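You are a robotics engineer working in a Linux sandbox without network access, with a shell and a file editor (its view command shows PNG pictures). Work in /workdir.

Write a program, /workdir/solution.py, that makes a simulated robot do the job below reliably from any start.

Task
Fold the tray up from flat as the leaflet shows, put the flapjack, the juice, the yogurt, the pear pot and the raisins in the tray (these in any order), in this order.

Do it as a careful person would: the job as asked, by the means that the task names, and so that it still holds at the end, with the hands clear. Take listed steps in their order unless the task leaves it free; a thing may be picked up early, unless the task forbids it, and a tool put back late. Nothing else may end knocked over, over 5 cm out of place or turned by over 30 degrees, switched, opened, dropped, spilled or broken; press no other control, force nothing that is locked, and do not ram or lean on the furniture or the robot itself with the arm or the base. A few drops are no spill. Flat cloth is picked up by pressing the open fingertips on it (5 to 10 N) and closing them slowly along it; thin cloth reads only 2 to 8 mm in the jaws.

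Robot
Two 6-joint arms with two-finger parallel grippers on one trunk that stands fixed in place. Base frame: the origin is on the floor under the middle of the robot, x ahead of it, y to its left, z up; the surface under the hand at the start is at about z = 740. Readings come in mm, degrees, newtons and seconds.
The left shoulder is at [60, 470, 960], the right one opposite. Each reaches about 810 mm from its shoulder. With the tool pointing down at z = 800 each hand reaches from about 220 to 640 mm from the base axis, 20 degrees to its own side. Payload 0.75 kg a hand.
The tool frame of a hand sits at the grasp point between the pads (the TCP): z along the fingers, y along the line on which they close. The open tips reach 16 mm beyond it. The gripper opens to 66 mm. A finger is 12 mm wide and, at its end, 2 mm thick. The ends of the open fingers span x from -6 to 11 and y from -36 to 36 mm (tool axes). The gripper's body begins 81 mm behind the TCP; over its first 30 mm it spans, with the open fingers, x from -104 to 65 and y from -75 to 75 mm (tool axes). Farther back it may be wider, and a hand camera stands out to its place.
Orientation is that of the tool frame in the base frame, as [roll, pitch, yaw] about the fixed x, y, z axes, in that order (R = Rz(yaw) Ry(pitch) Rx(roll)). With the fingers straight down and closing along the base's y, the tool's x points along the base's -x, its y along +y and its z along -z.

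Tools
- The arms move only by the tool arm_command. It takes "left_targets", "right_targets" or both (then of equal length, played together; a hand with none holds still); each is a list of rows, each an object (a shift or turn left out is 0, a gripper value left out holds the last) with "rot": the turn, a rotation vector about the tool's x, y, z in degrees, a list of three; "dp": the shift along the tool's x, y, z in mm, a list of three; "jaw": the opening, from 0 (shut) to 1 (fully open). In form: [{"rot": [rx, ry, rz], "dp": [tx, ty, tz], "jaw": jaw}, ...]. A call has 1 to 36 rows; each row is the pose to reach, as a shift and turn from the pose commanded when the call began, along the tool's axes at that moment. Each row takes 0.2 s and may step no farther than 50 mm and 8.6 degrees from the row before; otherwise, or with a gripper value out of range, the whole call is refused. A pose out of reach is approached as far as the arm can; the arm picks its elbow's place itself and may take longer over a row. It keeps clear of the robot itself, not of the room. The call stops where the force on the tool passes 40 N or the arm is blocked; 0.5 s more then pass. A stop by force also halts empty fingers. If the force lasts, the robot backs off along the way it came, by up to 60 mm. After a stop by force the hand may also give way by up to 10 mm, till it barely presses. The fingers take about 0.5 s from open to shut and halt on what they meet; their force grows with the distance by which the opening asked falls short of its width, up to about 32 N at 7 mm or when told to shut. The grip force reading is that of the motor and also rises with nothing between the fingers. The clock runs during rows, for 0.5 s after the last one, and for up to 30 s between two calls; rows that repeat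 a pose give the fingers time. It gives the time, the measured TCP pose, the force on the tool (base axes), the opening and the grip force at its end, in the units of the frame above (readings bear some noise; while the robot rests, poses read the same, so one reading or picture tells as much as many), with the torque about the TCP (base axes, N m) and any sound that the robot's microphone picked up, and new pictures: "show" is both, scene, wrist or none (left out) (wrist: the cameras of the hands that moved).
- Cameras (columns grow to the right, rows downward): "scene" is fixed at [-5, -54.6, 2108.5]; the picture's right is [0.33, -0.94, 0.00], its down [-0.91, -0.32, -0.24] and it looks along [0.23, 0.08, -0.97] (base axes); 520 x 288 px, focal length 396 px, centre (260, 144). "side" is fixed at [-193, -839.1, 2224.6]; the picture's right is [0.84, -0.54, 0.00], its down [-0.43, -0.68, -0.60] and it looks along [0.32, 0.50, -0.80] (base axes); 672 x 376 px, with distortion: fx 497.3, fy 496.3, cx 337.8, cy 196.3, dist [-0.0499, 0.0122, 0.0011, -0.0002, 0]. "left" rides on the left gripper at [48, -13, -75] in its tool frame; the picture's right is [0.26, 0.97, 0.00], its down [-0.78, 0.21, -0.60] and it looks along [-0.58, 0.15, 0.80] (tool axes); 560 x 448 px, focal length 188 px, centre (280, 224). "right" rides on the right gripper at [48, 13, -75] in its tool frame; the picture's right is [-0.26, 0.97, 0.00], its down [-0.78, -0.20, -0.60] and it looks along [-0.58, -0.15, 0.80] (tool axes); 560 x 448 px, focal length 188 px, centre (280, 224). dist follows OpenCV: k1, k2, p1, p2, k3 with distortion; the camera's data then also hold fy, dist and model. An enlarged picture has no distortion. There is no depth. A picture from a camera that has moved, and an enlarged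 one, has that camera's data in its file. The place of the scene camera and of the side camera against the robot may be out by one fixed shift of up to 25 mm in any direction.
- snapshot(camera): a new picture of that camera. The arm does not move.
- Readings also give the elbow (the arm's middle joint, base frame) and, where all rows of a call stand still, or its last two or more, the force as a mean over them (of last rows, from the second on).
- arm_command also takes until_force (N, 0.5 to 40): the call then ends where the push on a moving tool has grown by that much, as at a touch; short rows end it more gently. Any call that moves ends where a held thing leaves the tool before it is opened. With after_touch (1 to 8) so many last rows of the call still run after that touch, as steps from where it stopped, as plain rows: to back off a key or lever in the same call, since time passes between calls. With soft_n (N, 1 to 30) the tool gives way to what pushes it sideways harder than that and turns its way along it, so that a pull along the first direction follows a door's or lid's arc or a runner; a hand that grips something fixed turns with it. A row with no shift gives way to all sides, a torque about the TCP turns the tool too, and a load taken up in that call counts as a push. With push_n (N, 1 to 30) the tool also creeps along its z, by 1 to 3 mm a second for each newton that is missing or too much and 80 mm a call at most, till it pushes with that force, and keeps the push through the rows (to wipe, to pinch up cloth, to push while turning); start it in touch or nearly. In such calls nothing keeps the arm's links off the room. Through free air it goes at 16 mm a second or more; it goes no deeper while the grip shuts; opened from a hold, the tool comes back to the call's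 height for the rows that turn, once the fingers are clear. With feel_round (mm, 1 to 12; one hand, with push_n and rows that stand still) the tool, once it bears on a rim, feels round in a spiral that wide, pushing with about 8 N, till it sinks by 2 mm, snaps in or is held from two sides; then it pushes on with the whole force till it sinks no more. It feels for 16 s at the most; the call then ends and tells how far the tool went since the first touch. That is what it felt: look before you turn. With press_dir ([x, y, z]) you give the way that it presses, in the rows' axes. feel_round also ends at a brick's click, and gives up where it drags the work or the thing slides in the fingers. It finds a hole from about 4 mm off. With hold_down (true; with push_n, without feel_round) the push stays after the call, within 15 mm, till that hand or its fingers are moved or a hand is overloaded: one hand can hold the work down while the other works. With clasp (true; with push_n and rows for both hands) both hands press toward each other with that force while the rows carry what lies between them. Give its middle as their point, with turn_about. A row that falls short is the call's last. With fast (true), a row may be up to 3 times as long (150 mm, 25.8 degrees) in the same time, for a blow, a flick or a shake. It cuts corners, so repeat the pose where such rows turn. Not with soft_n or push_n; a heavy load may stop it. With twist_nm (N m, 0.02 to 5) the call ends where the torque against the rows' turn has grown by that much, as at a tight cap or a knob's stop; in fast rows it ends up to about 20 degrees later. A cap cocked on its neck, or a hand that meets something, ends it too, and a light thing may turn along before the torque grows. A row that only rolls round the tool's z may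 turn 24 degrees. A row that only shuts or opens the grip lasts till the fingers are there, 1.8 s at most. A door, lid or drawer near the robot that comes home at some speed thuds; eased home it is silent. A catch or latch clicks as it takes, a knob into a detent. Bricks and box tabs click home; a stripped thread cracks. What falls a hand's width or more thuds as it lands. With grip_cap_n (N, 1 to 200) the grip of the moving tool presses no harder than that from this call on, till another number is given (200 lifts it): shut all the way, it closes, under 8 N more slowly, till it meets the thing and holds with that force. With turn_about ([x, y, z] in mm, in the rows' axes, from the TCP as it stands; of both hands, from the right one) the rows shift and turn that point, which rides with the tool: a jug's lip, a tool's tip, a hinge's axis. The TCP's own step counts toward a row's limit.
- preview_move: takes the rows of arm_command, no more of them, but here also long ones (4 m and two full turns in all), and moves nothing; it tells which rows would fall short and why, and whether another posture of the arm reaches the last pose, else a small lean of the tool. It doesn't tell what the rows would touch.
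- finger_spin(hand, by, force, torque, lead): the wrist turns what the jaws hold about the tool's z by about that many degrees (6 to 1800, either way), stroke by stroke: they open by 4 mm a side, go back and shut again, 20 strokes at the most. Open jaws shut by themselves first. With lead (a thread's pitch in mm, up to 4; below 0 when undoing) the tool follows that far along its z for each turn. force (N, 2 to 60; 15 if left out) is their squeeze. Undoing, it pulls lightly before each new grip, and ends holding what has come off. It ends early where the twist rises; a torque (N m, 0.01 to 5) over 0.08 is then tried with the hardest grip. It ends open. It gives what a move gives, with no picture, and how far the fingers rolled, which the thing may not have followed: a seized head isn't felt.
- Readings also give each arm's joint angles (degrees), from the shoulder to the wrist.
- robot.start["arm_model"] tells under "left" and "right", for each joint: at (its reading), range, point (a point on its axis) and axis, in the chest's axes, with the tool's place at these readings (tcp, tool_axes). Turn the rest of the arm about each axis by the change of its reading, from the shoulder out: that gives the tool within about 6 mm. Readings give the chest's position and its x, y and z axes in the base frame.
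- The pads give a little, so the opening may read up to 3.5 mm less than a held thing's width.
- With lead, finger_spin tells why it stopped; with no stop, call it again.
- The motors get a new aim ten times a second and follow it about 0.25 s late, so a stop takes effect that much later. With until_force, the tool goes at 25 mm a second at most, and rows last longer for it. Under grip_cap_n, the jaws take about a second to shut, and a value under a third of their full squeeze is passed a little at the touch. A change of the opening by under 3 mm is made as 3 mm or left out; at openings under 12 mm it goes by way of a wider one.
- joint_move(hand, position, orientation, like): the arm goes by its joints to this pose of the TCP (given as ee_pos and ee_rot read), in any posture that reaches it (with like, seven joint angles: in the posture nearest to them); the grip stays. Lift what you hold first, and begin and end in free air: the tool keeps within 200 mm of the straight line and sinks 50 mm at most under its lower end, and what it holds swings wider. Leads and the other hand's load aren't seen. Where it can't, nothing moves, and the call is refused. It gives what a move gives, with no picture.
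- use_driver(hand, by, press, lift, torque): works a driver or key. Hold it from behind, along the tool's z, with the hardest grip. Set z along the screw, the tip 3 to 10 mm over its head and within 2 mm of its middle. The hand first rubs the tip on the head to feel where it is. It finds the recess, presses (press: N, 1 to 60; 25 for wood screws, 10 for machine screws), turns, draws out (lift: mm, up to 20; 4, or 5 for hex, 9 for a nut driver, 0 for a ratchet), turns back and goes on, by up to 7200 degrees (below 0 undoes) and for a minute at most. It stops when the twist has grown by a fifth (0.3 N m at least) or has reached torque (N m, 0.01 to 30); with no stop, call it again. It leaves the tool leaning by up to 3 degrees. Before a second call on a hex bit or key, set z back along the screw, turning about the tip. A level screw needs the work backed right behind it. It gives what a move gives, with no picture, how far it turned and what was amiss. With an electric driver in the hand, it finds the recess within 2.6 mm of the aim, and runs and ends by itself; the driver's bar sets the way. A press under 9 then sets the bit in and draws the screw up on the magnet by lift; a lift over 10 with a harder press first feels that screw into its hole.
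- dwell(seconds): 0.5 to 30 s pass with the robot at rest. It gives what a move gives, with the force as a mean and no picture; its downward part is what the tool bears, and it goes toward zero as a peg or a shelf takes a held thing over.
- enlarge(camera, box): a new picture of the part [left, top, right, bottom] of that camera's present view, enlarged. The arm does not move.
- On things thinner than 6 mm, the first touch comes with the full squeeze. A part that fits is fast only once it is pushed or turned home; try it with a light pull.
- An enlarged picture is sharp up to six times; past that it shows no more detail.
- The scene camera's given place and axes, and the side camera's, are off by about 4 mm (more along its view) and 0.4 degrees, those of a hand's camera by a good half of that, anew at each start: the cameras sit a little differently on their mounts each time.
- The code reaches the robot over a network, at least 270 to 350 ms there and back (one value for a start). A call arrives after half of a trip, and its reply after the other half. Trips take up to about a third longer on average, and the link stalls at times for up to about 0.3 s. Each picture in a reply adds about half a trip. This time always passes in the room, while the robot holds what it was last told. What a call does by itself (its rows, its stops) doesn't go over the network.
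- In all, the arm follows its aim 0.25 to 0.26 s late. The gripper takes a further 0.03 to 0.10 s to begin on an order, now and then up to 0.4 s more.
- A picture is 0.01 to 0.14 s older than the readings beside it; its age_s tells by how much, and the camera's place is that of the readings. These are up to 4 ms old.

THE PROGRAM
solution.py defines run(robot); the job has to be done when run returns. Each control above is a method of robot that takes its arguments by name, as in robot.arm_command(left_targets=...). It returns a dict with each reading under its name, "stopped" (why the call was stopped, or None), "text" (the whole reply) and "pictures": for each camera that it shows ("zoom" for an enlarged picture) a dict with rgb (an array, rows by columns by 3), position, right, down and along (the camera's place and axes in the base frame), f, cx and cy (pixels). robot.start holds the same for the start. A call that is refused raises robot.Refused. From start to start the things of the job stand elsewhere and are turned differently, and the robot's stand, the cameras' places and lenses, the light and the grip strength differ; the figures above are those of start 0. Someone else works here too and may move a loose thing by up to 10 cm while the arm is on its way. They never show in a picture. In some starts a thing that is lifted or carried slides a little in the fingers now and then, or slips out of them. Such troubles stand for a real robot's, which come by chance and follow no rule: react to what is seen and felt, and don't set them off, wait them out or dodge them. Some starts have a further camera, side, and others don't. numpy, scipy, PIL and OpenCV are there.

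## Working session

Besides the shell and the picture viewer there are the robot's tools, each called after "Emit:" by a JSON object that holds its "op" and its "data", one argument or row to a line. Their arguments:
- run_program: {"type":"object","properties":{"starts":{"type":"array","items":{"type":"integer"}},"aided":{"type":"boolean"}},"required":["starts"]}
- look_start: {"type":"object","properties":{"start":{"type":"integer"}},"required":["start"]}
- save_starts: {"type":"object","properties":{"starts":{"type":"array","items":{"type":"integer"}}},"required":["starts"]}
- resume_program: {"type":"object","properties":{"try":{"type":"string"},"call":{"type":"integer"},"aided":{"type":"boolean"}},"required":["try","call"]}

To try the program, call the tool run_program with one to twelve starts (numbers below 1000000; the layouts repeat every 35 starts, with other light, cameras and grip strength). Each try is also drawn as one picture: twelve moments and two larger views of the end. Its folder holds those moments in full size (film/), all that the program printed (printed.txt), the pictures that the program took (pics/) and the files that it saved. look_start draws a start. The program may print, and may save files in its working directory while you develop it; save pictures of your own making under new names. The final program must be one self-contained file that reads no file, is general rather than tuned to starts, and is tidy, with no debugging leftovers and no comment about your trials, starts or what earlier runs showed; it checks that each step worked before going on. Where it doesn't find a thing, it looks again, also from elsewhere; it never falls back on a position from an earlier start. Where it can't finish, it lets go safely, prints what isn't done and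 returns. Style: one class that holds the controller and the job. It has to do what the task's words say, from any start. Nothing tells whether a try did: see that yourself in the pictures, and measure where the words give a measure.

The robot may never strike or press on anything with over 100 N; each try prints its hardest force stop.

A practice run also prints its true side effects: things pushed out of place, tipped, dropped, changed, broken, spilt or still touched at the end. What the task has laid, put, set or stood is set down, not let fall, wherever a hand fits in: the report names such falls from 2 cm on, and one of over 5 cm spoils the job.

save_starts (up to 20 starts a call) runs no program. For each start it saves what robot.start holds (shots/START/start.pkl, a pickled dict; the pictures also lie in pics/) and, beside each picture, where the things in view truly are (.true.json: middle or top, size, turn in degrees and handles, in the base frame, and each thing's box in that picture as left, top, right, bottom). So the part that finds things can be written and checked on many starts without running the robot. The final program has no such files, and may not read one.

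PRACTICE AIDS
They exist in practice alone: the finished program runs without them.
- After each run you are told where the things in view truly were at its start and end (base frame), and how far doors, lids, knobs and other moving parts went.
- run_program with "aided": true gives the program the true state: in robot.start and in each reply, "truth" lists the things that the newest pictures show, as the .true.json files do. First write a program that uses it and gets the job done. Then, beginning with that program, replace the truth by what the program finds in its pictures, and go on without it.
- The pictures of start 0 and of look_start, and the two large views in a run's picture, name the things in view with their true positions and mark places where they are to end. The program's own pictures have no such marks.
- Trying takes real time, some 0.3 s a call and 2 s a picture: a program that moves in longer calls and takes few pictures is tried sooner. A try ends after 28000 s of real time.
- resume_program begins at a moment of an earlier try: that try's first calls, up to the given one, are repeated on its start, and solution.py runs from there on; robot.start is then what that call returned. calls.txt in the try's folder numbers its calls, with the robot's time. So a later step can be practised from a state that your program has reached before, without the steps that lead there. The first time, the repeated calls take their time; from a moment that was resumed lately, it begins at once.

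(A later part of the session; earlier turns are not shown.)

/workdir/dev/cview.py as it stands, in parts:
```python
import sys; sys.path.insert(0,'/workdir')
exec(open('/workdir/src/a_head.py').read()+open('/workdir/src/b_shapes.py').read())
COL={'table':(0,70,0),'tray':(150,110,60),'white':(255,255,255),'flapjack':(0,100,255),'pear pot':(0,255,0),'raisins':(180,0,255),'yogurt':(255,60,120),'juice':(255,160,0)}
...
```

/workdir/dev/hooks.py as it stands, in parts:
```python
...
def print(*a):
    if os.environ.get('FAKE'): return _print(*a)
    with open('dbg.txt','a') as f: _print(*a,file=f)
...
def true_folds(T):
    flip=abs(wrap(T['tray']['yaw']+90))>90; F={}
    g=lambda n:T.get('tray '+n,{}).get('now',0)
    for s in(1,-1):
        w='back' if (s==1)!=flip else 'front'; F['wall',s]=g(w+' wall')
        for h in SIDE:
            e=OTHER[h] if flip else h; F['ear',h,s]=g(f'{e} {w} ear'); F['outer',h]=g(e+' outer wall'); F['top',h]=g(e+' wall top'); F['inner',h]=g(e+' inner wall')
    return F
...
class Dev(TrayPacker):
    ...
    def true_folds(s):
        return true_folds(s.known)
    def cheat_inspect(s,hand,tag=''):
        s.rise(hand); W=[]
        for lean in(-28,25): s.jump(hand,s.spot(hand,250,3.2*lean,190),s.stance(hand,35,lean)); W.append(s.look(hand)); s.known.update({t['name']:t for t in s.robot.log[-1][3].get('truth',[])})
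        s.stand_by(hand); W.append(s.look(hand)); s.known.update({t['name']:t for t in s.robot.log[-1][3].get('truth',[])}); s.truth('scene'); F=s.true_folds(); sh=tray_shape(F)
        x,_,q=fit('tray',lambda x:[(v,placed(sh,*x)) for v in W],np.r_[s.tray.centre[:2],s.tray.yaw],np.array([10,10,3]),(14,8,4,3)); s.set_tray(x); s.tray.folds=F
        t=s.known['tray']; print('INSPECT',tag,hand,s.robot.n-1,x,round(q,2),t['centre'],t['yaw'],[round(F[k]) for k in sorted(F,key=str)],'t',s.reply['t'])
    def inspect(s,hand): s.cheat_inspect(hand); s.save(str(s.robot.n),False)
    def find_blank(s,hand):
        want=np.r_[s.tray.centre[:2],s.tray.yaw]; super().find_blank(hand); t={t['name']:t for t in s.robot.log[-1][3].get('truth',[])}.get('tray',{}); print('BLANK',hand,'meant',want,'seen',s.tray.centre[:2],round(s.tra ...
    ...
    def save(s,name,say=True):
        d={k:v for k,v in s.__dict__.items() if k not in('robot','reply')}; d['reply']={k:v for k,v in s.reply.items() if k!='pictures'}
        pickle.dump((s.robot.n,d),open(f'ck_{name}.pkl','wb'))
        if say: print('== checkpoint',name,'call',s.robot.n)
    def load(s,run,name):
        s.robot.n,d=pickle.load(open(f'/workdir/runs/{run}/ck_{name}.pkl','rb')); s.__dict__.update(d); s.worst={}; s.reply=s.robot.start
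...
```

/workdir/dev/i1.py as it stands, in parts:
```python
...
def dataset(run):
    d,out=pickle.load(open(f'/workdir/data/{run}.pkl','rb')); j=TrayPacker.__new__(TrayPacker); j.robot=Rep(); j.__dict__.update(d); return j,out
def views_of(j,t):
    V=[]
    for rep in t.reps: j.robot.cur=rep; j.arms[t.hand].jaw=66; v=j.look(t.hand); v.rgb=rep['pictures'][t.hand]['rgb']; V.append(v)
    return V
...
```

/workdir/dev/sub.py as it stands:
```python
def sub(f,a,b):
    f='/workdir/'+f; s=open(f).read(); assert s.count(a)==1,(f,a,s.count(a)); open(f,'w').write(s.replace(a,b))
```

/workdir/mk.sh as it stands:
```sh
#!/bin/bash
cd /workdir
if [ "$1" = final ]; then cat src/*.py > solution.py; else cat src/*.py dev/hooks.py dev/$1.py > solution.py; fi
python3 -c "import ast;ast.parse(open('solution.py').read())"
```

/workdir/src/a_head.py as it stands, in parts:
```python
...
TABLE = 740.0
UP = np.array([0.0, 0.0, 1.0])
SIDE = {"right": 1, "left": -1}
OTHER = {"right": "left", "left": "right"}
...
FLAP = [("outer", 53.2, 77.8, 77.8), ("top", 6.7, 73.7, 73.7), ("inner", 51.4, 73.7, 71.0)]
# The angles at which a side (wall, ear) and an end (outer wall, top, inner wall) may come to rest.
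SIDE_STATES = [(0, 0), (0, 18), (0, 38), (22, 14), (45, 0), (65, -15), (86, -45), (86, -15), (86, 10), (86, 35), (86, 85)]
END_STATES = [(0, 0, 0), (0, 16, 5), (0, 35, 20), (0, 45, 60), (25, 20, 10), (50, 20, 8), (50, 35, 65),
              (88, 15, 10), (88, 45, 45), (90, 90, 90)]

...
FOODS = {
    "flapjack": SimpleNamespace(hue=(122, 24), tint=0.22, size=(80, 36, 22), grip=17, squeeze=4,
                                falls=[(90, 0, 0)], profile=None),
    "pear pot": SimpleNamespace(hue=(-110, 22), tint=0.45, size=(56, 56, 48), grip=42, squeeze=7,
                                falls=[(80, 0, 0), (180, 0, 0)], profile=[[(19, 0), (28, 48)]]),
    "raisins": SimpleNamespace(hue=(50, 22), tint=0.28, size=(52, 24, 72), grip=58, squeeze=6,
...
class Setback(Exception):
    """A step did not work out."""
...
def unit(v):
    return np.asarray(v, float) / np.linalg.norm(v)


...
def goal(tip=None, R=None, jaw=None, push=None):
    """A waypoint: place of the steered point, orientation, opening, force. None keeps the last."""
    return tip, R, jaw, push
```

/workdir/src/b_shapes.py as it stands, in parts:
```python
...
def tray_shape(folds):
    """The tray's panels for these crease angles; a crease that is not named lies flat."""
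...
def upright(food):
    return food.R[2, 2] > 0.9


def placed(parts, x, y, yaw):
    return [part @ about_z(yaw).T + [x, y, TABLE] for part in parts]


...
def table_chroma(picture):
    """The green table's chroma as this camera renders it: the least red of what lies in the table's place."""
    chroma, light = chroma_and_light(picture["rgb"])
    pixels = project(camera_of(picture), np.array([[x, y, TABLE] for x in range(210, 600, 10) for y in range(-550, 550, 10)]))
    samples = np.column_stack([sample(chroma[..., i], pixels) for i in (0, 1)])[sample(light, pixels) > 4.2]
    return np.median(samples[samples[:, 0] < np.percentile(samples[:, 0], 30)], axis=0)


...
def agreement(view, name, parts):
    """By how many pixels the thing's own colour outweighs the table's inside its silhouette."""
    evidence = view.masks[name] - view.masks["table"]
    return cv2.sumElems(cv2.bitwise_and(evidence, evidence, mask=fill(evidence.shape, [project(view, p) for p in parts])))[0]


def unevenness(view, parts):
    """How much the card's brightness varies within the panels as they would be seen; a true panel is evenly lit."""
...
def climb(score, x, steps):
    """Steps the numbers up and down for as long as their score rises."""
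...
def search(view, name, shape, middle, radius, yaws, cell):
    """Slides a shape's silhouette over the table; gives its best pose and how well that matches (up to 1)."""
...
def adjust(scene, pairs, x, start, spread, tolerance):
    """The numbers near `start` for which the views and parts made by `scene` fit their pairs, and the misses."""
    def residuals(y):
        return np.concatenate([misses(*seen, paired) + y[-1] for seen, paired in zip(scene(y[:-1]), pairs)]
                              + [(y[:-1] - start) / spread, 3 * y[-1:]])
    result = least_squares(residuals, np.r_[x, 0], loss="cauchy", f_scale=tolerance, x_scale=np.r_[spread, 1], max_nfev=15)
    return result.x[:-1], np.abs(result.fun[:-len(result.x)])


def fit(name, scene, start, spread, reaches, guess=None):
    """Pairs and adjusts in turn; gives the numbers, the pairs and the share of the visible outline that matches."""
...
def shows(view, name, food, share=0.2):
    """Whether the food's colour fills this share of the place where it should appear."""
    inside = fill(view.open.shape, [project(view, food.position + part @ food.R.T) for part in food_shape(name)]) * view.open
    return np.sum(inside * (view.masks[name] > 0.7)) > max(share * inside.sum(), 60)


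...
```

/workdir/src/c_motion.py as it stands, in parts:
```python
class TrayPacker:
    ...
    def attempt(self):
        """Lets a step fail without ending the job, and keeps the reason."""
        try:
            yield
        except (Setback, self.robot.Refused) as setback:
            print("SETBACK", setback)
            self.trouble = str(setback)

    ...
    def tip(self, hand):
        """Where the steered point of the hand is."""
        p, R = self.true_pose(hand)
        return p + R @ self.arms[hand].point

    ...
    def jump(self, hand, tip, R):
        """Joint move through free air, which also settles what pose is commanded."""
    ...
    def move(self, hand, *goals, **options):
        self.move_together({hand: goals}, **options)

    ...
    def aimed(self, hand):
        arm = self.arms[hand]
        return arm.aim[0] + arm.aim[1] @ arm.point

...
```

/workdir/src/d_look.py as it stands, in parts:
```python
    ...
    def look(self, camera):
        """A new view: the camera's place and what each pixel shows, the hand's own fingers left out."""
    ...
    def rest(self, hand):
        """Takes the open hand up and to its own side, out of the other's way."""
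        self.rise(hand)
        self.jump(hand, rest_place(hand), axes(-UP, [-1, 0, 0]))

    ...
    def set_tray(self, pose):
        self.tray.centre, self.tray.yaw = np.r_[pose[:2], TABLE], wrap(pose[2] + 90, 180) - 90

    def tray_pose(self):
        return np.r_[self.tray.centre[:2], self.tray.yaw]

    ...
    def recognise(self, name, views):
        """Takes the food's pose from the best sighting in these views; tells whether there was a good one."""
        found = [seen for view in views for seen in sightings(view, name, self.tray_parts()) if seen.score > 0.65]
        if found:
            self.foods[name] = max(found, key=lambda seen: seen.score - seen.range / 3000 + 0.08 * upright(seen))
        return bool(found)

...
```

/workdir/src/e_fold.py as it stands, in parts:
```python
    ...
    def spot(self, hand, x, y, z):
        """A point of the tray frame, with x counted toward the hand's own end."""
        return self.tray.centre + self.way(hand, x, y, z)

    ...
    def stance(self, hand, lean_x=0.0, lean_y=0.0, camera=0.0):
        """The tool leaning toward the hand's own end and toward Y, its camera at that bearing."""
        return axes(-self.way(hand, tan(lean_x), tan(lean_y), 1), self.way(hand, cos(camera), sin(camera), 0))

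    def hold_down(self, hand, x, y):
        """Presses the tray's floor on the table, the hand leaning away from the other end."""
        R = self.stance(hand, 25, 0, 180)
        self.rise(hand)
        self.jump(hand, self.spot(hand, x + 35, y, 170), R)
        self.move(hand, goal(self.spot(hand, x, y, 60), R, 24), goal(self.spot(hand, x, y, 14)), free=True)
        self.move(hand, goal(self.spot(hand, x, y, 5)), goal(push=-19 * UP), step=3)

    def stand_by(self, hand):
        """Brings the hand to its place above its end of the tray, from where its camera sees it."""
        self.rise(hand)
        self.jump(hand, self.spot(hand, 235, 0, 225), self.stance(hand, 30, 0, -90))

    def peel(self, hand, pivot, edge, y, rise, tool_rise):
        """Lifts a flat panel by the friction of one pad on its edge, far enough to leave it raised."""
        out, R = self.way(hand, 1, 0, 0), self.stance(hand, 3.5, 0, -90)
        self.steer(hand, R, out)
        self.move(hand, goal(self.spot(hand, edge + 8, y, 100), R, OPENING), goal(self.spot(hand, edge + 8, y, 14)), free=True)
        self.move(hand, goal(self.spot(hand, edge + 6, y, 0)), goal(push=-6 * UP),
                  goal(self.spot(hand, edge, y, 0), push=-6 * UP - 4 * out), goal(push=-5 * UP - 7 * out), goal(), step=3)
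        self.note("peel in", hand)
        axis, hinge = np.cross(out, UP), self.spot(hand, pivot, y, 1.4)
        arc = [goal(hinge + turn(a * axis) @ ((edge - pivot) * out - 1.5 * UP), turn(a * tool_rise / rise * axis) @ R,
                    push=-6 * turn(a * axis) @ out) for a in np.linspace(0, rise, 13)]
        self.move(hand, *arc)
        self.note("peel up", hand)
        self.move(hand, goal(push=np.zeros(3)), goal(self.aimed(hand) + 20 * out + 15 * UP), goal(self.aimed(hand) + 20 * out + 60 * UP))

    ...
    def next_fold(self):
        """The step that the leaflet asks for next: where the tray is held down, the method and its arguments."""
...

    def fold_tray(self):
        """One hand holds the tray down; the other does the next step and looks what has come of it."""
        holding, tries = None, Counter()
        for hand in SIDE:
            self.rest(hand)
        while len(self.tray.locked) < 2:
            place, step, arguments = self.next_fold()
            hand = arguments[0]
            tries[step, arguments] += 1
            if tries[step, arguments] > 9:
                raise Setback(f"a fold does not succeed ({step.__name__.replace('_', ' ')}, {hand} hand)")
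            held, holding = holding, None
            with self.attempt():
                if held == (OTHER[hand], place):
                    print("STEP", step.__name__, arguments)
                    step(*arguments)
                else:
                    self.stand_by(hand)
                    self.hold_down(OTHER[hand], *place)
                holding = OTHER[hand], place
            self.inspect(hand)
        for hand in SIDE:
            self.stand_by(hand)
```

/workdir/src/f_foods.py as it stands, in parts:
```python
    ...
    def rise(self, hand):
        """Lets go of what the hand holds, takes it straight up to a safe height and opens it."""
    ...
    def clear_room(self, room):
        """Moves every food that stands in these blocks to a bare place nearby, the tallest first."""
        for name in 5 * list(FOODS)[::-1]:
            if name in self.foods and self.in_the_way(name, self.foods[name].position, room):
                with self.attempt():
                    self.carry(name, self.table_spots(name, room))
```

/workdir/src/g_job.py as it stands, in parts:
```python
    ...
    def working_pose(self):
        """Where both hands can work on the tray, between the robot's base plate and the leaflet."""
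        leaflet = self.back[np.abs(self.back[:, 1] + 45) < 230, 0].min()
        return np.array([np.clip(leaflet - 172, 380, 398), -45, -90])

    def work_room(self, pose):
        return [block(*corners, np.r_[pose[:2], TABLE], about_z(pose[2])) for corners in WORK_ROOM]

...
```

View /workdir/v/m.png

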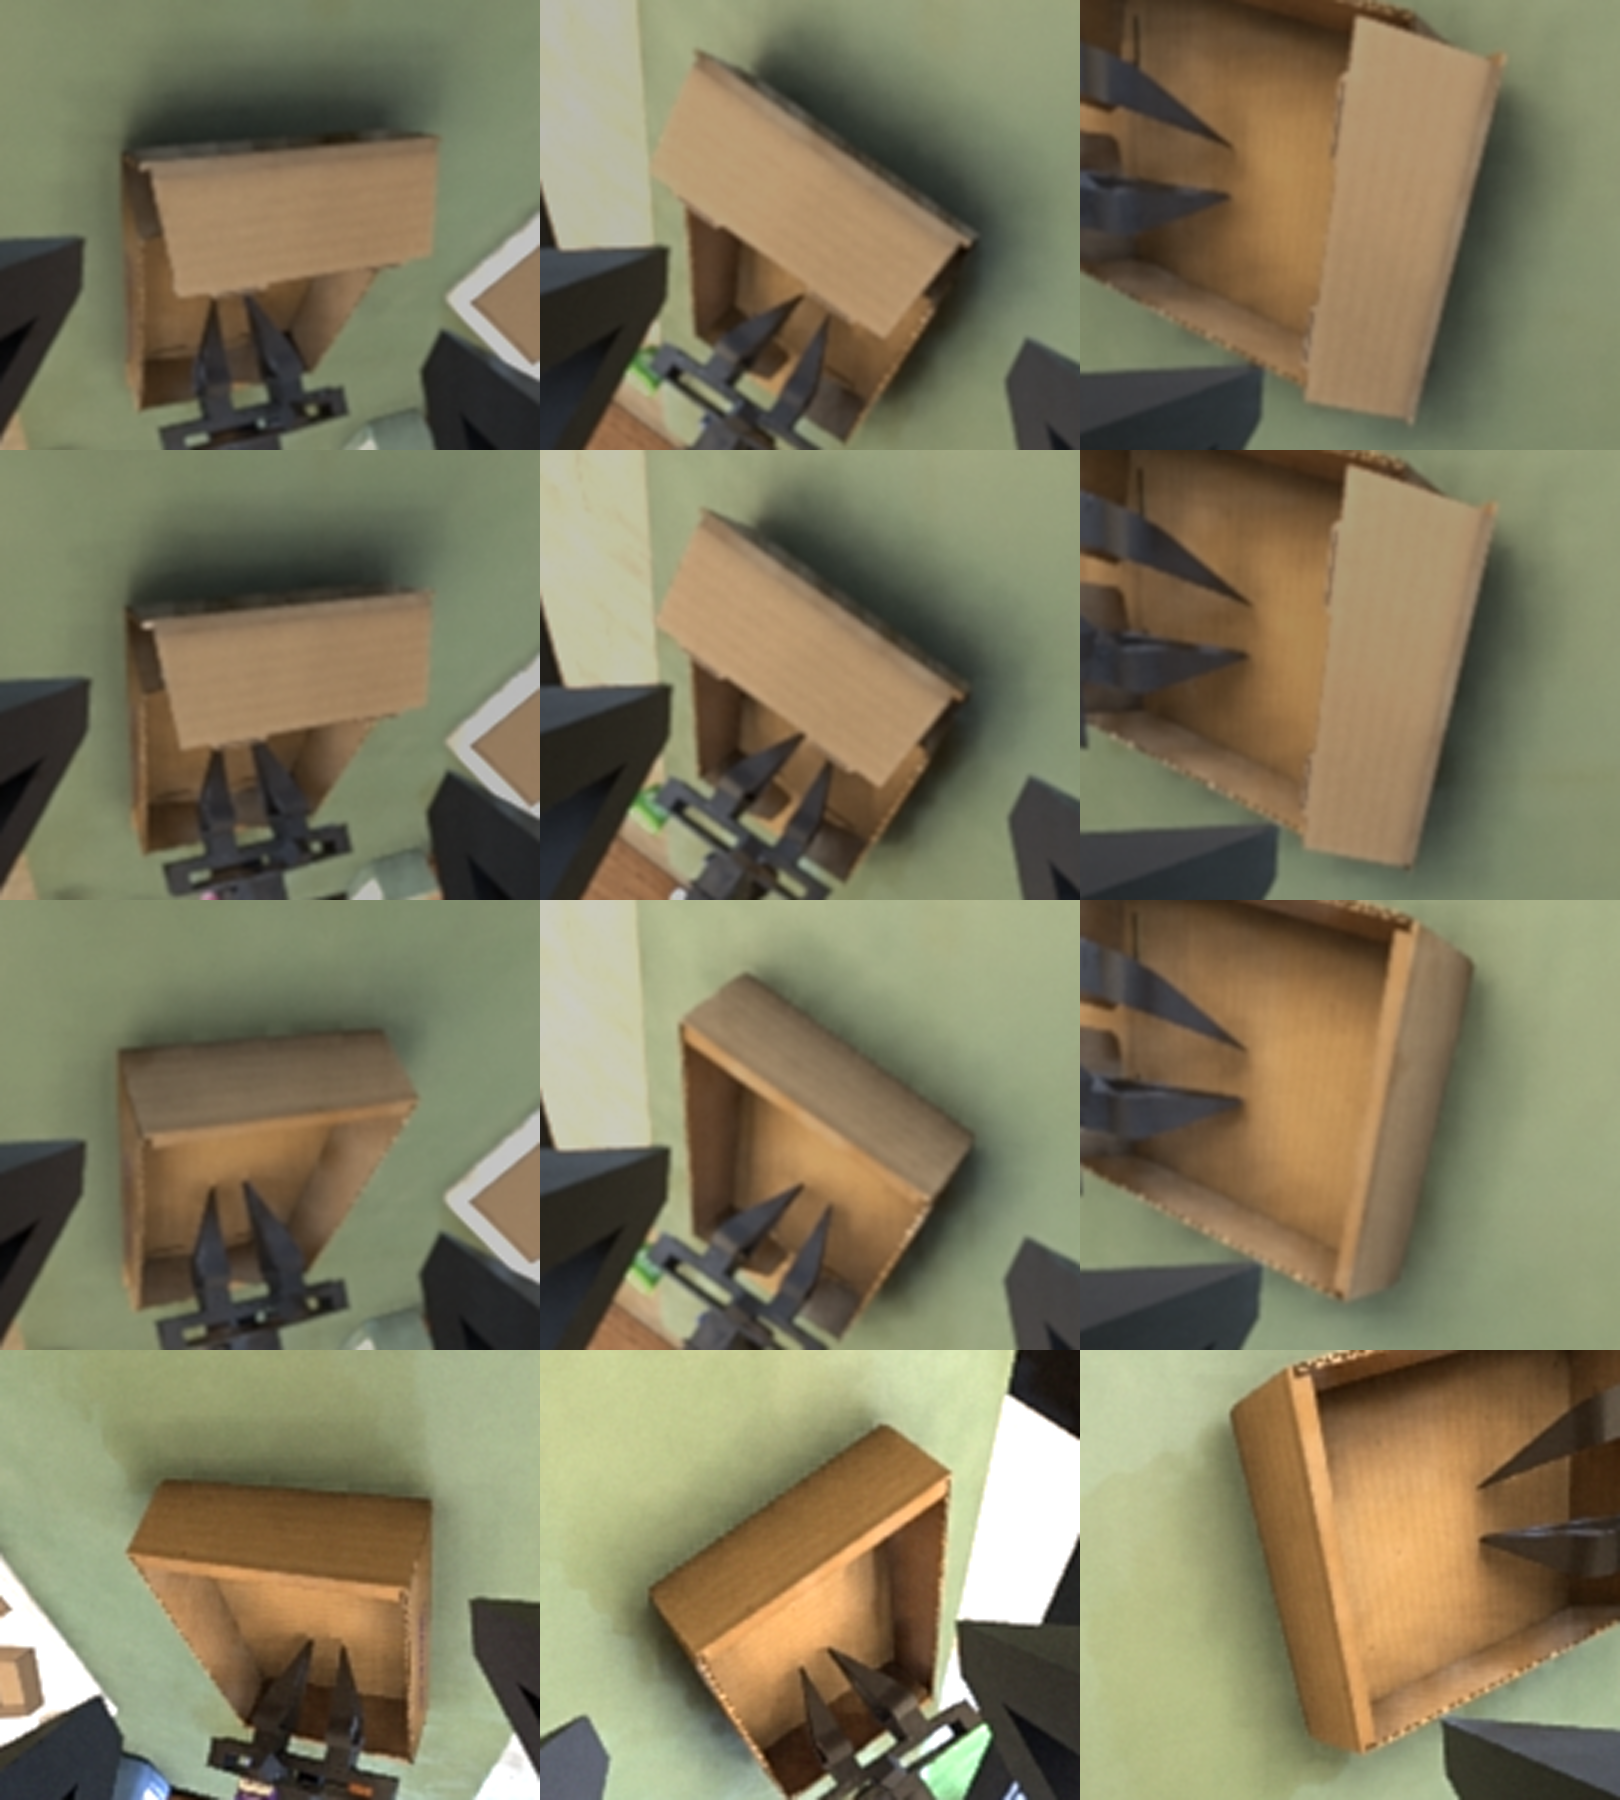

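```bash
cd /workdir && python3 - <<'EOF'
exec(open('dev/sub.py').read())
sub('src/a_head.py','''END_STATES = [(0, 0, 0), (0, 16, 5), (0, 35, 20), (0, 45, 60), (25, 20, 10), (50, 20, 8), (50, 35, 65),
              (88, 15, 10), (88, 45, 45), (90, 90, 90)]''','''END_STATES = [(0, 0, 0), (0, 16, 5), (0, 30, 15), (0, 40, 40), (25, 20, 10), (50, 16, 8), (50, 45, 35), (55, 45, 70), (90, 90, 90)]''')
sub('src/a_head.py','(86, 10), (86, 35), (86, 85)]','(86, 8), (86, 30), (86, 84)]')
sub('src/e_fold.py','''    def hold_down(self, hand, x, y):
        """Presses the tray's floor on the table, the hand leaning away from the other end."""
        R = self.stance(hand, 25, 0, 180)
        self.rise(hand)
''','''    def holds_down(self, hand, x, y):
        return self.arms[hand].push[2] < -10 and np.linalg.norm(self.tip(hand) - self.spot(hand, x, y, 3)) < 16

    def hold_down(self, hand, x, y):
        """Presses the tray's floor on the table, leaning away from the other end, and slides a strayed tray back."""
        R, home = self.stance(hand, 25, 0, 180), np.r_[self.working_pose()[:2], TABLE] - self.tray.centre
        self.rise(hand)
''')
sub('src/e_fold.py','''goal(push=-19 * UP), step=3)

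''','''goal(push=-19 * UP), step=3)
        if np.linalg.norm(home) > 32:
            self.move(hand, goal(push=14 * (0.5 * unit(home) - UP)), goal(self.aimed(hand) + home), step=10)
            self.move(hand, goal(self.tip(hand), push=-19 * UP))
            self.tray.centre = self.tray.centre + home

''')
sub('src/e_fold.py','''    def peel(self''','''    def inspect(self, hand):
        """Looks at the hand's end of the tray from three sides, and at foods that do not show where they were."""
        self.rise(hand)
        views = []
        for lean in (-28, 25):
            with self.attempt():
                self.jump(hand, self.spot(hand, 250, 3.2 * lean, 190), self.stance(hand, 35, lean))
                views.append(self.look(hand))
        self.stand_by(hand)
        views.append(self.look(hand))
        self.measure_folds(hand, views)
        for name, food in list(self.foods.items()):
            if not any(shows(view, name, food) for view in views):
                self.recognise(name, views)

    def measure_folds(self, hand, views):
        """Finds the tray's pose and the angles at the hand's end: the states that explain the views best, refined."""
        creases = [("wall", 1), ("ear", hand, 1), ("wall", -1), ("ear", hand, -1)] + [(crease, hand) for crease, *_ in FLAP]

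        def scene(x):
            parts = placed(tray_shape({**self.tray.folds, **dict(zip(creases, x[3:]))}), *x[:3])
            return [(view, parts) for view in views]

        def score(x):
            return sum(agreement(view, "tray", parts) - 6 * unevenness(view, parts) for view, parts in scene(x))

        def settle(pose):
            x = np.r_[pose, [self.tray.folds.get(crease, 0) for crease in creases]]
            for _ in range(2):
                for i, states in ((7, END_STATES), (3, SIDE_STATES), (5, SIDE_STATES)):
                    x = max((np.r_[x[:i], state, x[i + len(state):]] for state in states), key=score)
                x = climb(score, x, np.r_[4, 4, 1, np.zeros(7)])
            return x
        old = self.tray_pose()
        strayed, _ = search(views[-1], "tray", tray_shape(self.tray.folds), old[:2], 130, old[2] + np.arange(-40, 41, 4), 5)
        rough = max(settle(old), settle(strayed), key=score)
        x, _, quality = fit("tray", scene, rough, np.r_[10, 10, 3, 8, 4, 8, 4, 8, 4, 4], (8, 6, 4, 3))
        self.note_folds(hand, creases, x, quality)
        if quality < 0.3:
            raise Setback("the tray does not look as it should")
        self.set_tray(x[:3])
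        self.tray.folds.update(zip(creases, x[3:]))

    def peel(self''')
s=open('src/e_fold.py').read()
a=s.index('    def fold_tray')
s=s[:a]+'''    def fold_tray(self):
        """One hand holds the tray down; the other does the next step and looks what has come of it."""
        tries, seen = Counter(), False
        for hand in SIDE:
            self.rest(hand)
        while len(self.tray.locked) < 2:
            place, step, arguments = self.next_fold()
            hand = arguments[0]
            tries[step, arguments] += 1
            if tries[step, arguments] > 9:
                raise Setback(f"a fold does not succeed ({step.__name__.replace('_', ' ')}, {hand} hand)")
            self.clear_room(self.work_room(self.working_pose()))
            with self.attempt():
                if not self.holds_down(OTHER[hand], *place):
                    self.stand_by(hand)
                    self.hold_down(OTHER[hand], *place)
                elif seen:
                    print("STEP", step.__name__, arguments)
                    step(*arguments)
            seen = False
            with self.attempt():
                self.inspect(hand)
                seen = True
        self.tray.folds = dict.fromkeys(self.tray.folds, 90)
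        for hand in SIDE:
            self.stand_by(hand)
'''
open('src/e_fold.py','w').write(s)
s=open('dev/hooks.py').read()
a=s.index('    def cheat_inspect'); b=s.index('    def find_blank')
s=s[:a]+'''    def note_folds(s,hand,creases,x,q):
        T={t['name']:t for l in s.robot.log[-3:] for t in l[3].get('truth',[])}; s.known.update(T); msg=''
        if 'tray' in s.known:
            class D(dict):
                def get(d,k,_): return d[k] if k in d else {'now':np.nan}
            F=true_folds(D(T,tray=s.known['tray'])); t=s.known['tray']; msg=f"{t['centre'][:2]} {t['yaw']} ["+' '.join(f'{F[c]:.0f}'.replace('nan','?') for c in creases)+']'
        print('INSPECT',hand,s.robot.n,x[:3],round(q,2),np.int32(np.round(x[3:])),msg,'t',s.reply['t'])
    def inspect(s,hand):
        old={n:f.position for n,f in s.foods.items()}; super().inspect(hand); s.save(str(s.robot.n),False)
        for n,f in s.foods.items():
            if np.linalg.norm(f.position-old[n])>8: print('MOVED seen',n,old[n],f.position,round(f.score,2))
'''+s[b:]
open('dev/hooks.py','w').write(s)
EOF
cat > dev/i2.py <<'EOF'
exec(open('/workdir/dev/i1.py').read())
rng=np.random.default_rng(1)
for run in sys.argv[1:]:
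    j,I=dataset(run); print(run)
    for i,t in enumerate(I):
        V=views_of(j,t); t0=time.time()
        if os.environ.get('JOLT'): j.set_tray(j.tray_pose()+float(os.environ['JOLT'])*rng.uniform(-1,1,3)*[1,1,.2])
        j.note_folds=lambda h,C,y,q: print(f'{i:2d} {t.hand[0]} {t.step[:9]:9s}',y[:3]-t.pose,np.int32(np.round(y[3:])),round(q,2),round(time.time()-t0,1),end=' ')
        j.measure_folds(t.hand,V); t0=time.time()
        for name, food in list(j.foods.items()):
            if not any(shows(view, name, food) for view in V) and j.recognise(name, V): print(name,j.foods[name].position-food.position,round(j.foods[name].score,2),end=' ')
        print(round(time.time()-t0,1))
EOF
python3 dev/i2.py 055_start13 > /tmp/o1 & JOLT=40 python3 dev/i2.py 055_start13 > /tmp/o2; wait; cat /tmp/o1 /tmp/o2
```

```text
055_start13
 0 r           [ 0.4 -0.2 -0.2] [ 0  1 -1  0 -1  2  1] 0.61 3.3 0.0
 1 r lift_ear  [ 0.5 -0.3 -0.2] [ 0 15 -1  0  1  0  0] 0.63 3.3 0.0
 2 r start_wal [ 0.3 -0.3 -0.1] [22 15 -1  1  1  1  0] 0.61 3.2 0.0
 3 r raise_wal [ 0.7  0.1 -0.2] [ 87 -12  -2   0   0   0   0] 0.53 3.3 0.0
 4 r           [ 0.3 -0.  -0.1] [ 85 -12  -2   0   1   0  -1] 0.57 3.2 0.0
 5 r lift_ear  [ 0.3 -0.1 -0.1] [ 85 -12  -1  15   1   0  -1] 0.56 3.2 0.0
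 6 r start_wal [-0.2 -0.3  0.1] [ 85 -12  22  18   1   0  -1] 0.62 3.1 0.0
 7 r raise_wal [-0.3  0.7 -0. ] [ 86 -12  91 -25   1  -1   0] 0.63 3.2 0.1
 8 r fold_ear  [ 0.   0.3 -0.1] [ 83  83  91 -25   1  -1   0] 0.64 3.3 0.0
 9 r fold_ear  [-0.1  0.5 -0.1] [83 84 91  4  2  0  1] 0.72 3.5 0.1
10 r           [ 0.2  1.1 -0.1] [84 83 91  5  0  1  1] 0.65 3.4 0.1
11 r fold_ear  [ 0.   0.6 -0.1] [83 84 88 83  0  0  1] 0.67 3.2 0.1
12 l           [-0.3 -1.  -0.1] [ 83 -11  89 -25   1  -1  -1] 0.73 3.3 0.0
13 l fold_ear  [-0.1 -0.7 -0.1] [ 83  84  89 -25   1  -1  -1] 0.75 3.4 0.0
14 l fold_ear  [-0.  -0.1 -0.1] [83 84 89 84  0  0  0] 0.73 3.3 0.1
15 l lift_flap [-0.   0.4 -0. ] [84 84 90 84 -1 15  4] 0.75 3.3 0.1
16 l raise_end [-1.   0.9 -0.1] [79 84 88 81 50 16  9] 0.78 3.2 0.0
17 l lock_end  [  0.7 -12.9  -0.1] [87 81 87 81 51 48 35] 0.72 3.2 0.0
18 l           [ 0.6 -2.2  0.1] [89 82 86 84 49 49 35] 0.75 3.1 0.1
19 l lock_end  [ 0.8 -0.8  0. ] [91 85 88 82 91 90 90] 0.77 3.2 0.0
20 l           [ 0.7 -0.6 -0. ] [91 85 88 83 90 90 90] 0.79 3.2 0.0
21 r           [ 0.   0.3 -0.1] [90 83 88 84  1  0  1] 0.72 3.2 0.1
22 r lift_flap [ 0.6  0.6 -0.2] [91 84 88 84  1 15  4] 0.74 3.2 0.1
23 r raise_end [ 1.2 -1.3 -0. ] [91 84 88 81 51 16  9] 0.71 3.1 0.2
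24 r lock_end  [ 0.3  1.4 -0.1] [91 86 89 84 92 89 90] 0.73 3.1 0.1
25 r           [ 0.3  1.3 -0.1] [91 85 89 84 91 90 90] 0.73 3.1 0.1
055_start13
 0 r           [ 0.4 -0.2 -0.2] [ 0  1 -1  0 -1  2  1] 0.61 3.4 0.0
 1 r lift_ear  [ 0.5 -0.3 -0.2] [ 0 15 -1  0  1  0  0] 0.63 3.4 0.0
 2 r start_wal [ 0.3 -0.3 -0.1] [22 15 -1  1  1  1  0] 0.61 3.4 0.0
 3 r raise_wal [ 0.7  0.1 -0.2] [ 87 -12  -2   0   0   0   0] 0.53 3.3 0.0
 4 r           [ 0.3 -0.  -0.1] [ 85 -12  -2   0   1   0  -1] 0.57 3.3 0.0
 5 r lift_ear  [ 0.3 -0.1 -0.1] [ 85 -12  -1  15   1   0  -1] 0.56 3.2 0.0
 6 r start_wal [-0.2 -0.3  0.1] [ 85 -12  22  18   1   0  -1] 0.62 3.2 0.0
 7 r raise_wal [-0.3  0.7 -0. ] [ 86 -12  91 -25   1  -1   0] 0.63 3.5 0.1
 8 r fold_ear  [ 0.   0.3 -0.1] [ 83  83  91 -25   1  -1   0] 0.64 3.5 0.0
 9 r fold_ear  [-0.1  0.5 -0.1] [83 84 91  4  2  0  0] 0.72 3.3 0.1
10 r           [ 0.2  1.1 -0.1] [84 83 91  5  0  1  1] 0.65 3.4 0.1
11 r fold_ear  [ 0.   0.6 -0.1] [83 84 88 83  0  0  1] 0.67 3.4 0.1
12 l           [-0.3 -1.  -0.1] [ 83 -11  89 -25   1  -5   2] 0.73 3.7 0.0
13 l fold_ear  [-0.1 -0.7 -0.1] [ 83  84  89 -26   1  -6   4] 0.74 3.6 0.0
14 l fold_ear  [-0.  -0.1 -0.1] [83 84 89 84  0  0  0] 0.73 3.3 0.1
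15 l lift_flap [-0.   0.4 -0. ] [84 84 90 84 -1 15  4] 0.75 3.3 0.1
16 l raise_end [-1.1  1.  -0.1] [79 84 88 81 50 16  9] 0.78 3.4 0.0
17 l lock_end  [  0.7 -13.   -0.1] [87 81 87 84 51 48 35] 0.73 3.2 0.0
18 l           [ 0.6 -2.1  0.1] [89 82 86 80 49 49 35] 0.76 3.6 0.1
19 l lock_end  [ 1.3 -1.2 -0.1] [92 85 88 82 62 45 70] 0.73 3.6 0.0
20 l           [ 0.8 -0.6 -0. ] [91 85 88 83 90 90 90] 0.79 3.3 0.0
21 r           [ 0.   0.3 -0.1] [90 83 88 84  1  0  1] 0.72 3.3 0.1
22 r lift_flap [ 0.6  0.3 -0.2] [  91   84   88 -386    0   18    1] 0.62 3.4 0.1
23 r raise_end [-1.4 10.1 -0.2] [87  9 88 12 37 30  9] 0.51 3.4 0.2
24 r lock_end  [ 0.4  1.3 -0.1] [91 86 89 84 63 45 70] 0.69 3.3 0.1
25 r           [ 0.3  1.3 -0.1] [91 85 89 84 91 90 90] 0.73 3.3 0.1
```

```bash
cd /workdir && python3 - <<'EOF'
exec(open('dev/sub.py').read())
sub('src/e_fold.py','self.spot(hand, 235, 0, 225), self.stance(hand, 30, 0, -90))','self.spot(hand, 150, 0, 225), self.stance(hand, 15, 0, -90))')
sub('src/b_shapes.py','''    return result.x[:-1], np.abs''','''    return np.clip(result.x[:-1], start - 10 * spread, start + 10 * spread), np.abs''')
EOF
cat dev/c2.py; echo ----; cat dev/h2.py; echo ----; cat dev/all.py; echo; grep -l sightings dev/*.py; ls runs | tail -22 | tr '\n' ' '; df -h /workdir | tail -1
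```

```text
exec(open('/workdir/dev/replay.py').read())
import os
rng=np.random.default_rng(int(sys.argv[1]))
for run in sys.argv[2:]:
    st,log=pickle.load(open(f'/workdir/runs/{run}/log.pkl','rb')); r=Rep(); r.start=st; j=TrayPacker(r); V=[]
    for n,k,kw,rep in log[:17]:
        r.cur=rep; c=kw['camera']; v=j.look(c)
        if c=='scene': pose,score=search(v,'tray',tray_shape({}),np.array([400.,-50]),330,range(-180,0,4),6)
        else: V.append(v)
    T={t['name']:t for t in st['truth']}['tray']; t=time.time(); q=j.reconcile(V,pose)
    print(run,round(q,2),j.tray.centre[:2]-T['centre'][:2],round(wrap(j.tray.yaw-T['yaw'],180),1),*[j.arms[h].offsets for h in SIDE],round(time.time()-t),'s',flush=True)
    f=f'/workdir/runs/{run}/ck_survey.pkl'
    if os.path.exists(f): d=pickle.load(open(f,'rb'))[1]; print('     was',d['tray'].centre[:2]-T['centre'][:2],*[d['arms'][h].offsets for h in SIDE])
    if int(sys.argv[1]):
        new={h:rng.choice([-1,1],6)*rng.uniform(.6,1,6)*[2.2,2,2,5.5,5.5,5.5] for h in SIDE}
        for v in V: v.joints=v.joints+j.arms[v.camera].offsets-new[v.camera]
        q=j.reconcile(V,pose); print('     hard',round(q,2),j.tray.centre[:2]-T['centre'][:2],*[j.arms[h].offsets-new[h] for h in SIDE],flush=True)
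----
import re
def exp(j):
    for h in SIDE: j.rest(h)
    h='left'; out=[]; first=True
    for jaw in (66,30):
      for lean,heading,roll in [(0,0,0),(0,0,180),(0,0,90),(0,0,135),(0,0,228),(20,0,180),(20,48,228),(40,48,228),(40,0,180),(30,0,90)]:
        R=axes([-tan(lean)*cos(heading),-tan(lean)*sin(heading),-1],[cos(roll),sin(roll),0])
        try: j.jump(h,np.array([330,176,TABLE+200.]),R)
        except Exception as e: print(e); continue
        if j.arms[h].jaw!=jaw: j.grip(h,jaw)
        p0,R0=j.arms[h].commanded; res=[]
        for z in (20,45,70,95):
            xs=np.arange(305,160,-4.)[:36]
            rep=j.robot.preview_move(left_targets=[{'dp':(R0.T@(np.array([x,176,TABLE+z])-R@TIPS-p0)).tolist(),'jaw':jaw/66} for x in xs])
            if first: print(list(rep),rep['text'][:700]); first=False
            m=re.search(r"row (\d+)",rep['text']); x=xs[int(m.group(1))-1] if m else None
            gap=distance(np.array([x,176,TABLE+z])-R@TIPS+hand_points(h,jaw)@R.T,[block(*PLATE)]) if m else -1
            res.append((x,round(gap))); out.append((jaw,R,z,x))
        print(jaw,lean,heading,roll,res)
    pickle.dump(out,open('guard.pkl','wb'))
----
def exp(j): j.run(); print('END',j.packed,j.trouble,j.reply['t'])

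047_start15 047_start23 047_start27 048_start15 048_start23 048_start27 049_start27 050_start27 051_start27 052_start15 052_start23 052_start3 053_start15 054_start15 054_start23 054_start3 055_start13 055_start30 055_start32 056_start13 057_start13 058_start13 /dev/vda        252G  3.5G   78G   5% /
```

```bash
cd /workdir && python3 - <<'EOF'
exec(open('dev/sub.py').read())
sub('src/b_shapes.py','''    return np.clip(result.x[:-1], start - 10 * spread, start + 10 * spread), np.abs''','''    return result.x[:-1], np.abs''')
sub('src/e_fold.py','''zip(creases, x[3:]))

    def peel''','''zip(creases, np.clip(x, rough - 20, rough + 20)[3:]))

    def peel''')
EOF
cat > dev/foodeval.py <<'EOF'
# recognition of the foods in all hand views of some runs: python3 dev/foodeval.py SRC RUN...
import sys,glob,pickle,time
exec(''.join(open(f).read() for f in sorted(glob.glob(f'/workdir/{sys.argv[1]}/*.py'))))
np.set_printoptions(precision=2, suppress=True, linewidth=200, legacy="1.25")
class Rep:
    def snapshot(s,camera): return s.cur
R={n:[] for n in FOODS}
for run in sys.argv[2:]:
    st,log=pickle.load(open(f'/workdir/runs/{run}/log.pkl','rb')); n0,d=pickle.load(open(f'/workdir/runs/{run}/ck_survey.pkl','rb')); n1,d1=pickle.load(open(f'/workdir/runs/{run}/ck_slid.pkl','rb')); n2,d2=pickle.load(open(f'/workdir/runs/{run}/ck_folded.pkl','rb'))
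    j=TrayPacker.__new__(TrayPacker); j.robot=Rep(); j.__dict__.update(d); j.chroma={c:table_chroma(p) for c,p in st['pictures'].items()}
    for n,k,kw,rep in log[9:]:
        h=kw['camera']
        if h not in SIDE or n1<n<n2: continue
        if n>n2: j.tray=d2['tray']
        j.robot.cur=rep; v=j.look(h)
        for t in rep['truth']:
            if t['name'] in FOODS:
                j.foods={}; ok=j.recognise(t['name'],[v]); f=j.foods.get(t['name']); e=np.linalg.norm(f.position-t['centre']) if ok else np.nan
                R[t['name']].append([ok,e,f.score if ok else np.nan])
                if e>12: print(run,n,t['name'],round(e),round(f.score,2),upright(f))
for n,r in R.items(): r=np.array(r,float); print(n,len(r),r[:,0].sum(),np.nanpercentile(r[:,1],[50,90]),np.nanmean(r[:,2]).round(3))
EOF
python3 dev/foodeval.py src 054_start15 054_start23 054_start3 055_start13 > /tmp/o1 & python3 dev/foodeval.py dev/src_bak_058 054_start15 054_start23 054_start3 055_start13 > /tmp/o2; wait; cat /tmp/o1; echo OLD; cat /tmp/o2; python3 dev/c2.py 0 055_start30 055_start32 055_start13 054_start3 054_start15
```

```text
054_start15 477 yogurt 28 0.67 False
054_start23 36 juice 41 0.69 False
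054_start23 508 flapjack 272 0.68 False
054_start3 26 yogurt 31 0.73 False
055_start13 521 juice 41 0.65 False
055_start13 653 pear pot 15 0.69 False
055_start13 658 pear pot 28 0.78 False
055_start13 715 pear pot 15 0.68 False
055_start13 720 pear pot 27 0.75 False
055_start13 777 pear pot 15 0.65 False
055_start13 782 pear pot 27 0.76 False
055_start13 839 pear pot 15 0.68 False
055_start13 844 pear pot 27 0.74 False
055_start13 901 pear pot 15 0.69 False
055_start13 906 pear pot 26 0.72 False
055_start13 963 pear pot 15 0.68 False
055_start13 1007 yogurt 124 0.65 False
055_start13 1025 pear pot 15 0.67 False
055_start13 1030 pear pot 27 0.77 False
055_start13 1087 pear pot 15 0.69 False
flapjack 454 117.0 [3.98 5.74] 0.879
pear pot 454 139.0 [ 4.91 11.  ] 0.815
raisins 454 84.0 [4.87 6.26] 0.814
yogurt 454 94.0 [4.21 6.39] 0.862
juice 454 45.0 [4.69 5.71] 0.891
OLD
054_start15 107 raisins 38 0.69 False
054_start3 26 yogurt 32 0.71 False
054_start3 381 yogurt 30 0.66 False
055_start13 650 pear pot 13 0.66 False
055_start13 653 pear pot 15 0.69 False
055_start13 715 pear pot 15 0.67 False
055_start13 720 pear pot 27 0.69 False
055_start13 777 pear pot 15 0.67 False
055_start13 782 pear pot 27 0.72 False
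055_start13 839 pear pot 15 0.68 False
055_start13 844 pear pot 27 0.69 False
055_start13 901 pear pot 15 0.68 False
055_start13 906 pear pot 27 0.69 False
055_start13 950 pear pot 24 0.79 False
055_start13 963 pear pot 15 0.67 False
055_start13 1025 pear pot 15 0.67 False
055_start13 1030 pear pot 27 0.71 False
055_start13 1087 pear pot 15 0.67 False
flapjack 454 116.0 [3.96 5.75] 0.884
pear pot 454 139.0 [ 4.93 13.22] 0.806
raisins 454 78.0 [5.02 6.45] 0.819
yogurt 454 92.0 [4.15 6.54] 0.864
juice 454 43.0 [4.7  5.63] 0.887
055_start30 0.79 [-6.5 -0.9] -0.1 [-0.8 -0.  -0.1  1.8  2.4  0.5] [-1.4 -0.3  0.1  3.7  2.6  2.8] 7 s
055_start32 0.66 [-4.4  1.9] 0.0 [ 1.8  0.6 -0.6 -3.3  0.5 -3.6] [ 0.2  0.8 -0.3 -2.7  2.9 -0.4] 7 s
055_start13 0.88 [3.2 1.1] 0.4 [-0.3 -0.1  0.   0.7 -0.8  1.6] [-0.3 -0.2  0.3  0.5 -0.8 -2.8] 6 s
     was [3.3 1.6] [-0.3 -0.2  0.   0.7 -0.9  1.6] [-0.4 -0.2  0.3  0.4 -0.8 -2.7]
054_start3 0.94 [-0.8  0.1] -0.4 [ 0.6  0.2 -0.3 -1.7  0.8 -0.4] [ 0.1  0.2 -0.2 -0.4  0.5  0.3] 7 s
     was [-1.   0.1] [ 0.6  0.2 -0.3 -1.6  0.8 -0.4] [ 0.1  0.2 -0.2 -0.4  0.5  0.3]
054_start15 0.77 [-0.6  1.6] 1.0 [ 0.5 -0.2  0.2 -1.  -0.8  0.9] [ 0.1  0.1 -0.2 -2.   1.6  0.9] 7 s
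     was [-1.2  1.9] [ 0.6 -0.2  0.2 -0.9 -0.7  1.1] [ 0.1  0.2 -0.2 -2.   1.7  0.8]
```

```bash
cd /workdir && ./mk.sh all
```

```text
(no output)
```

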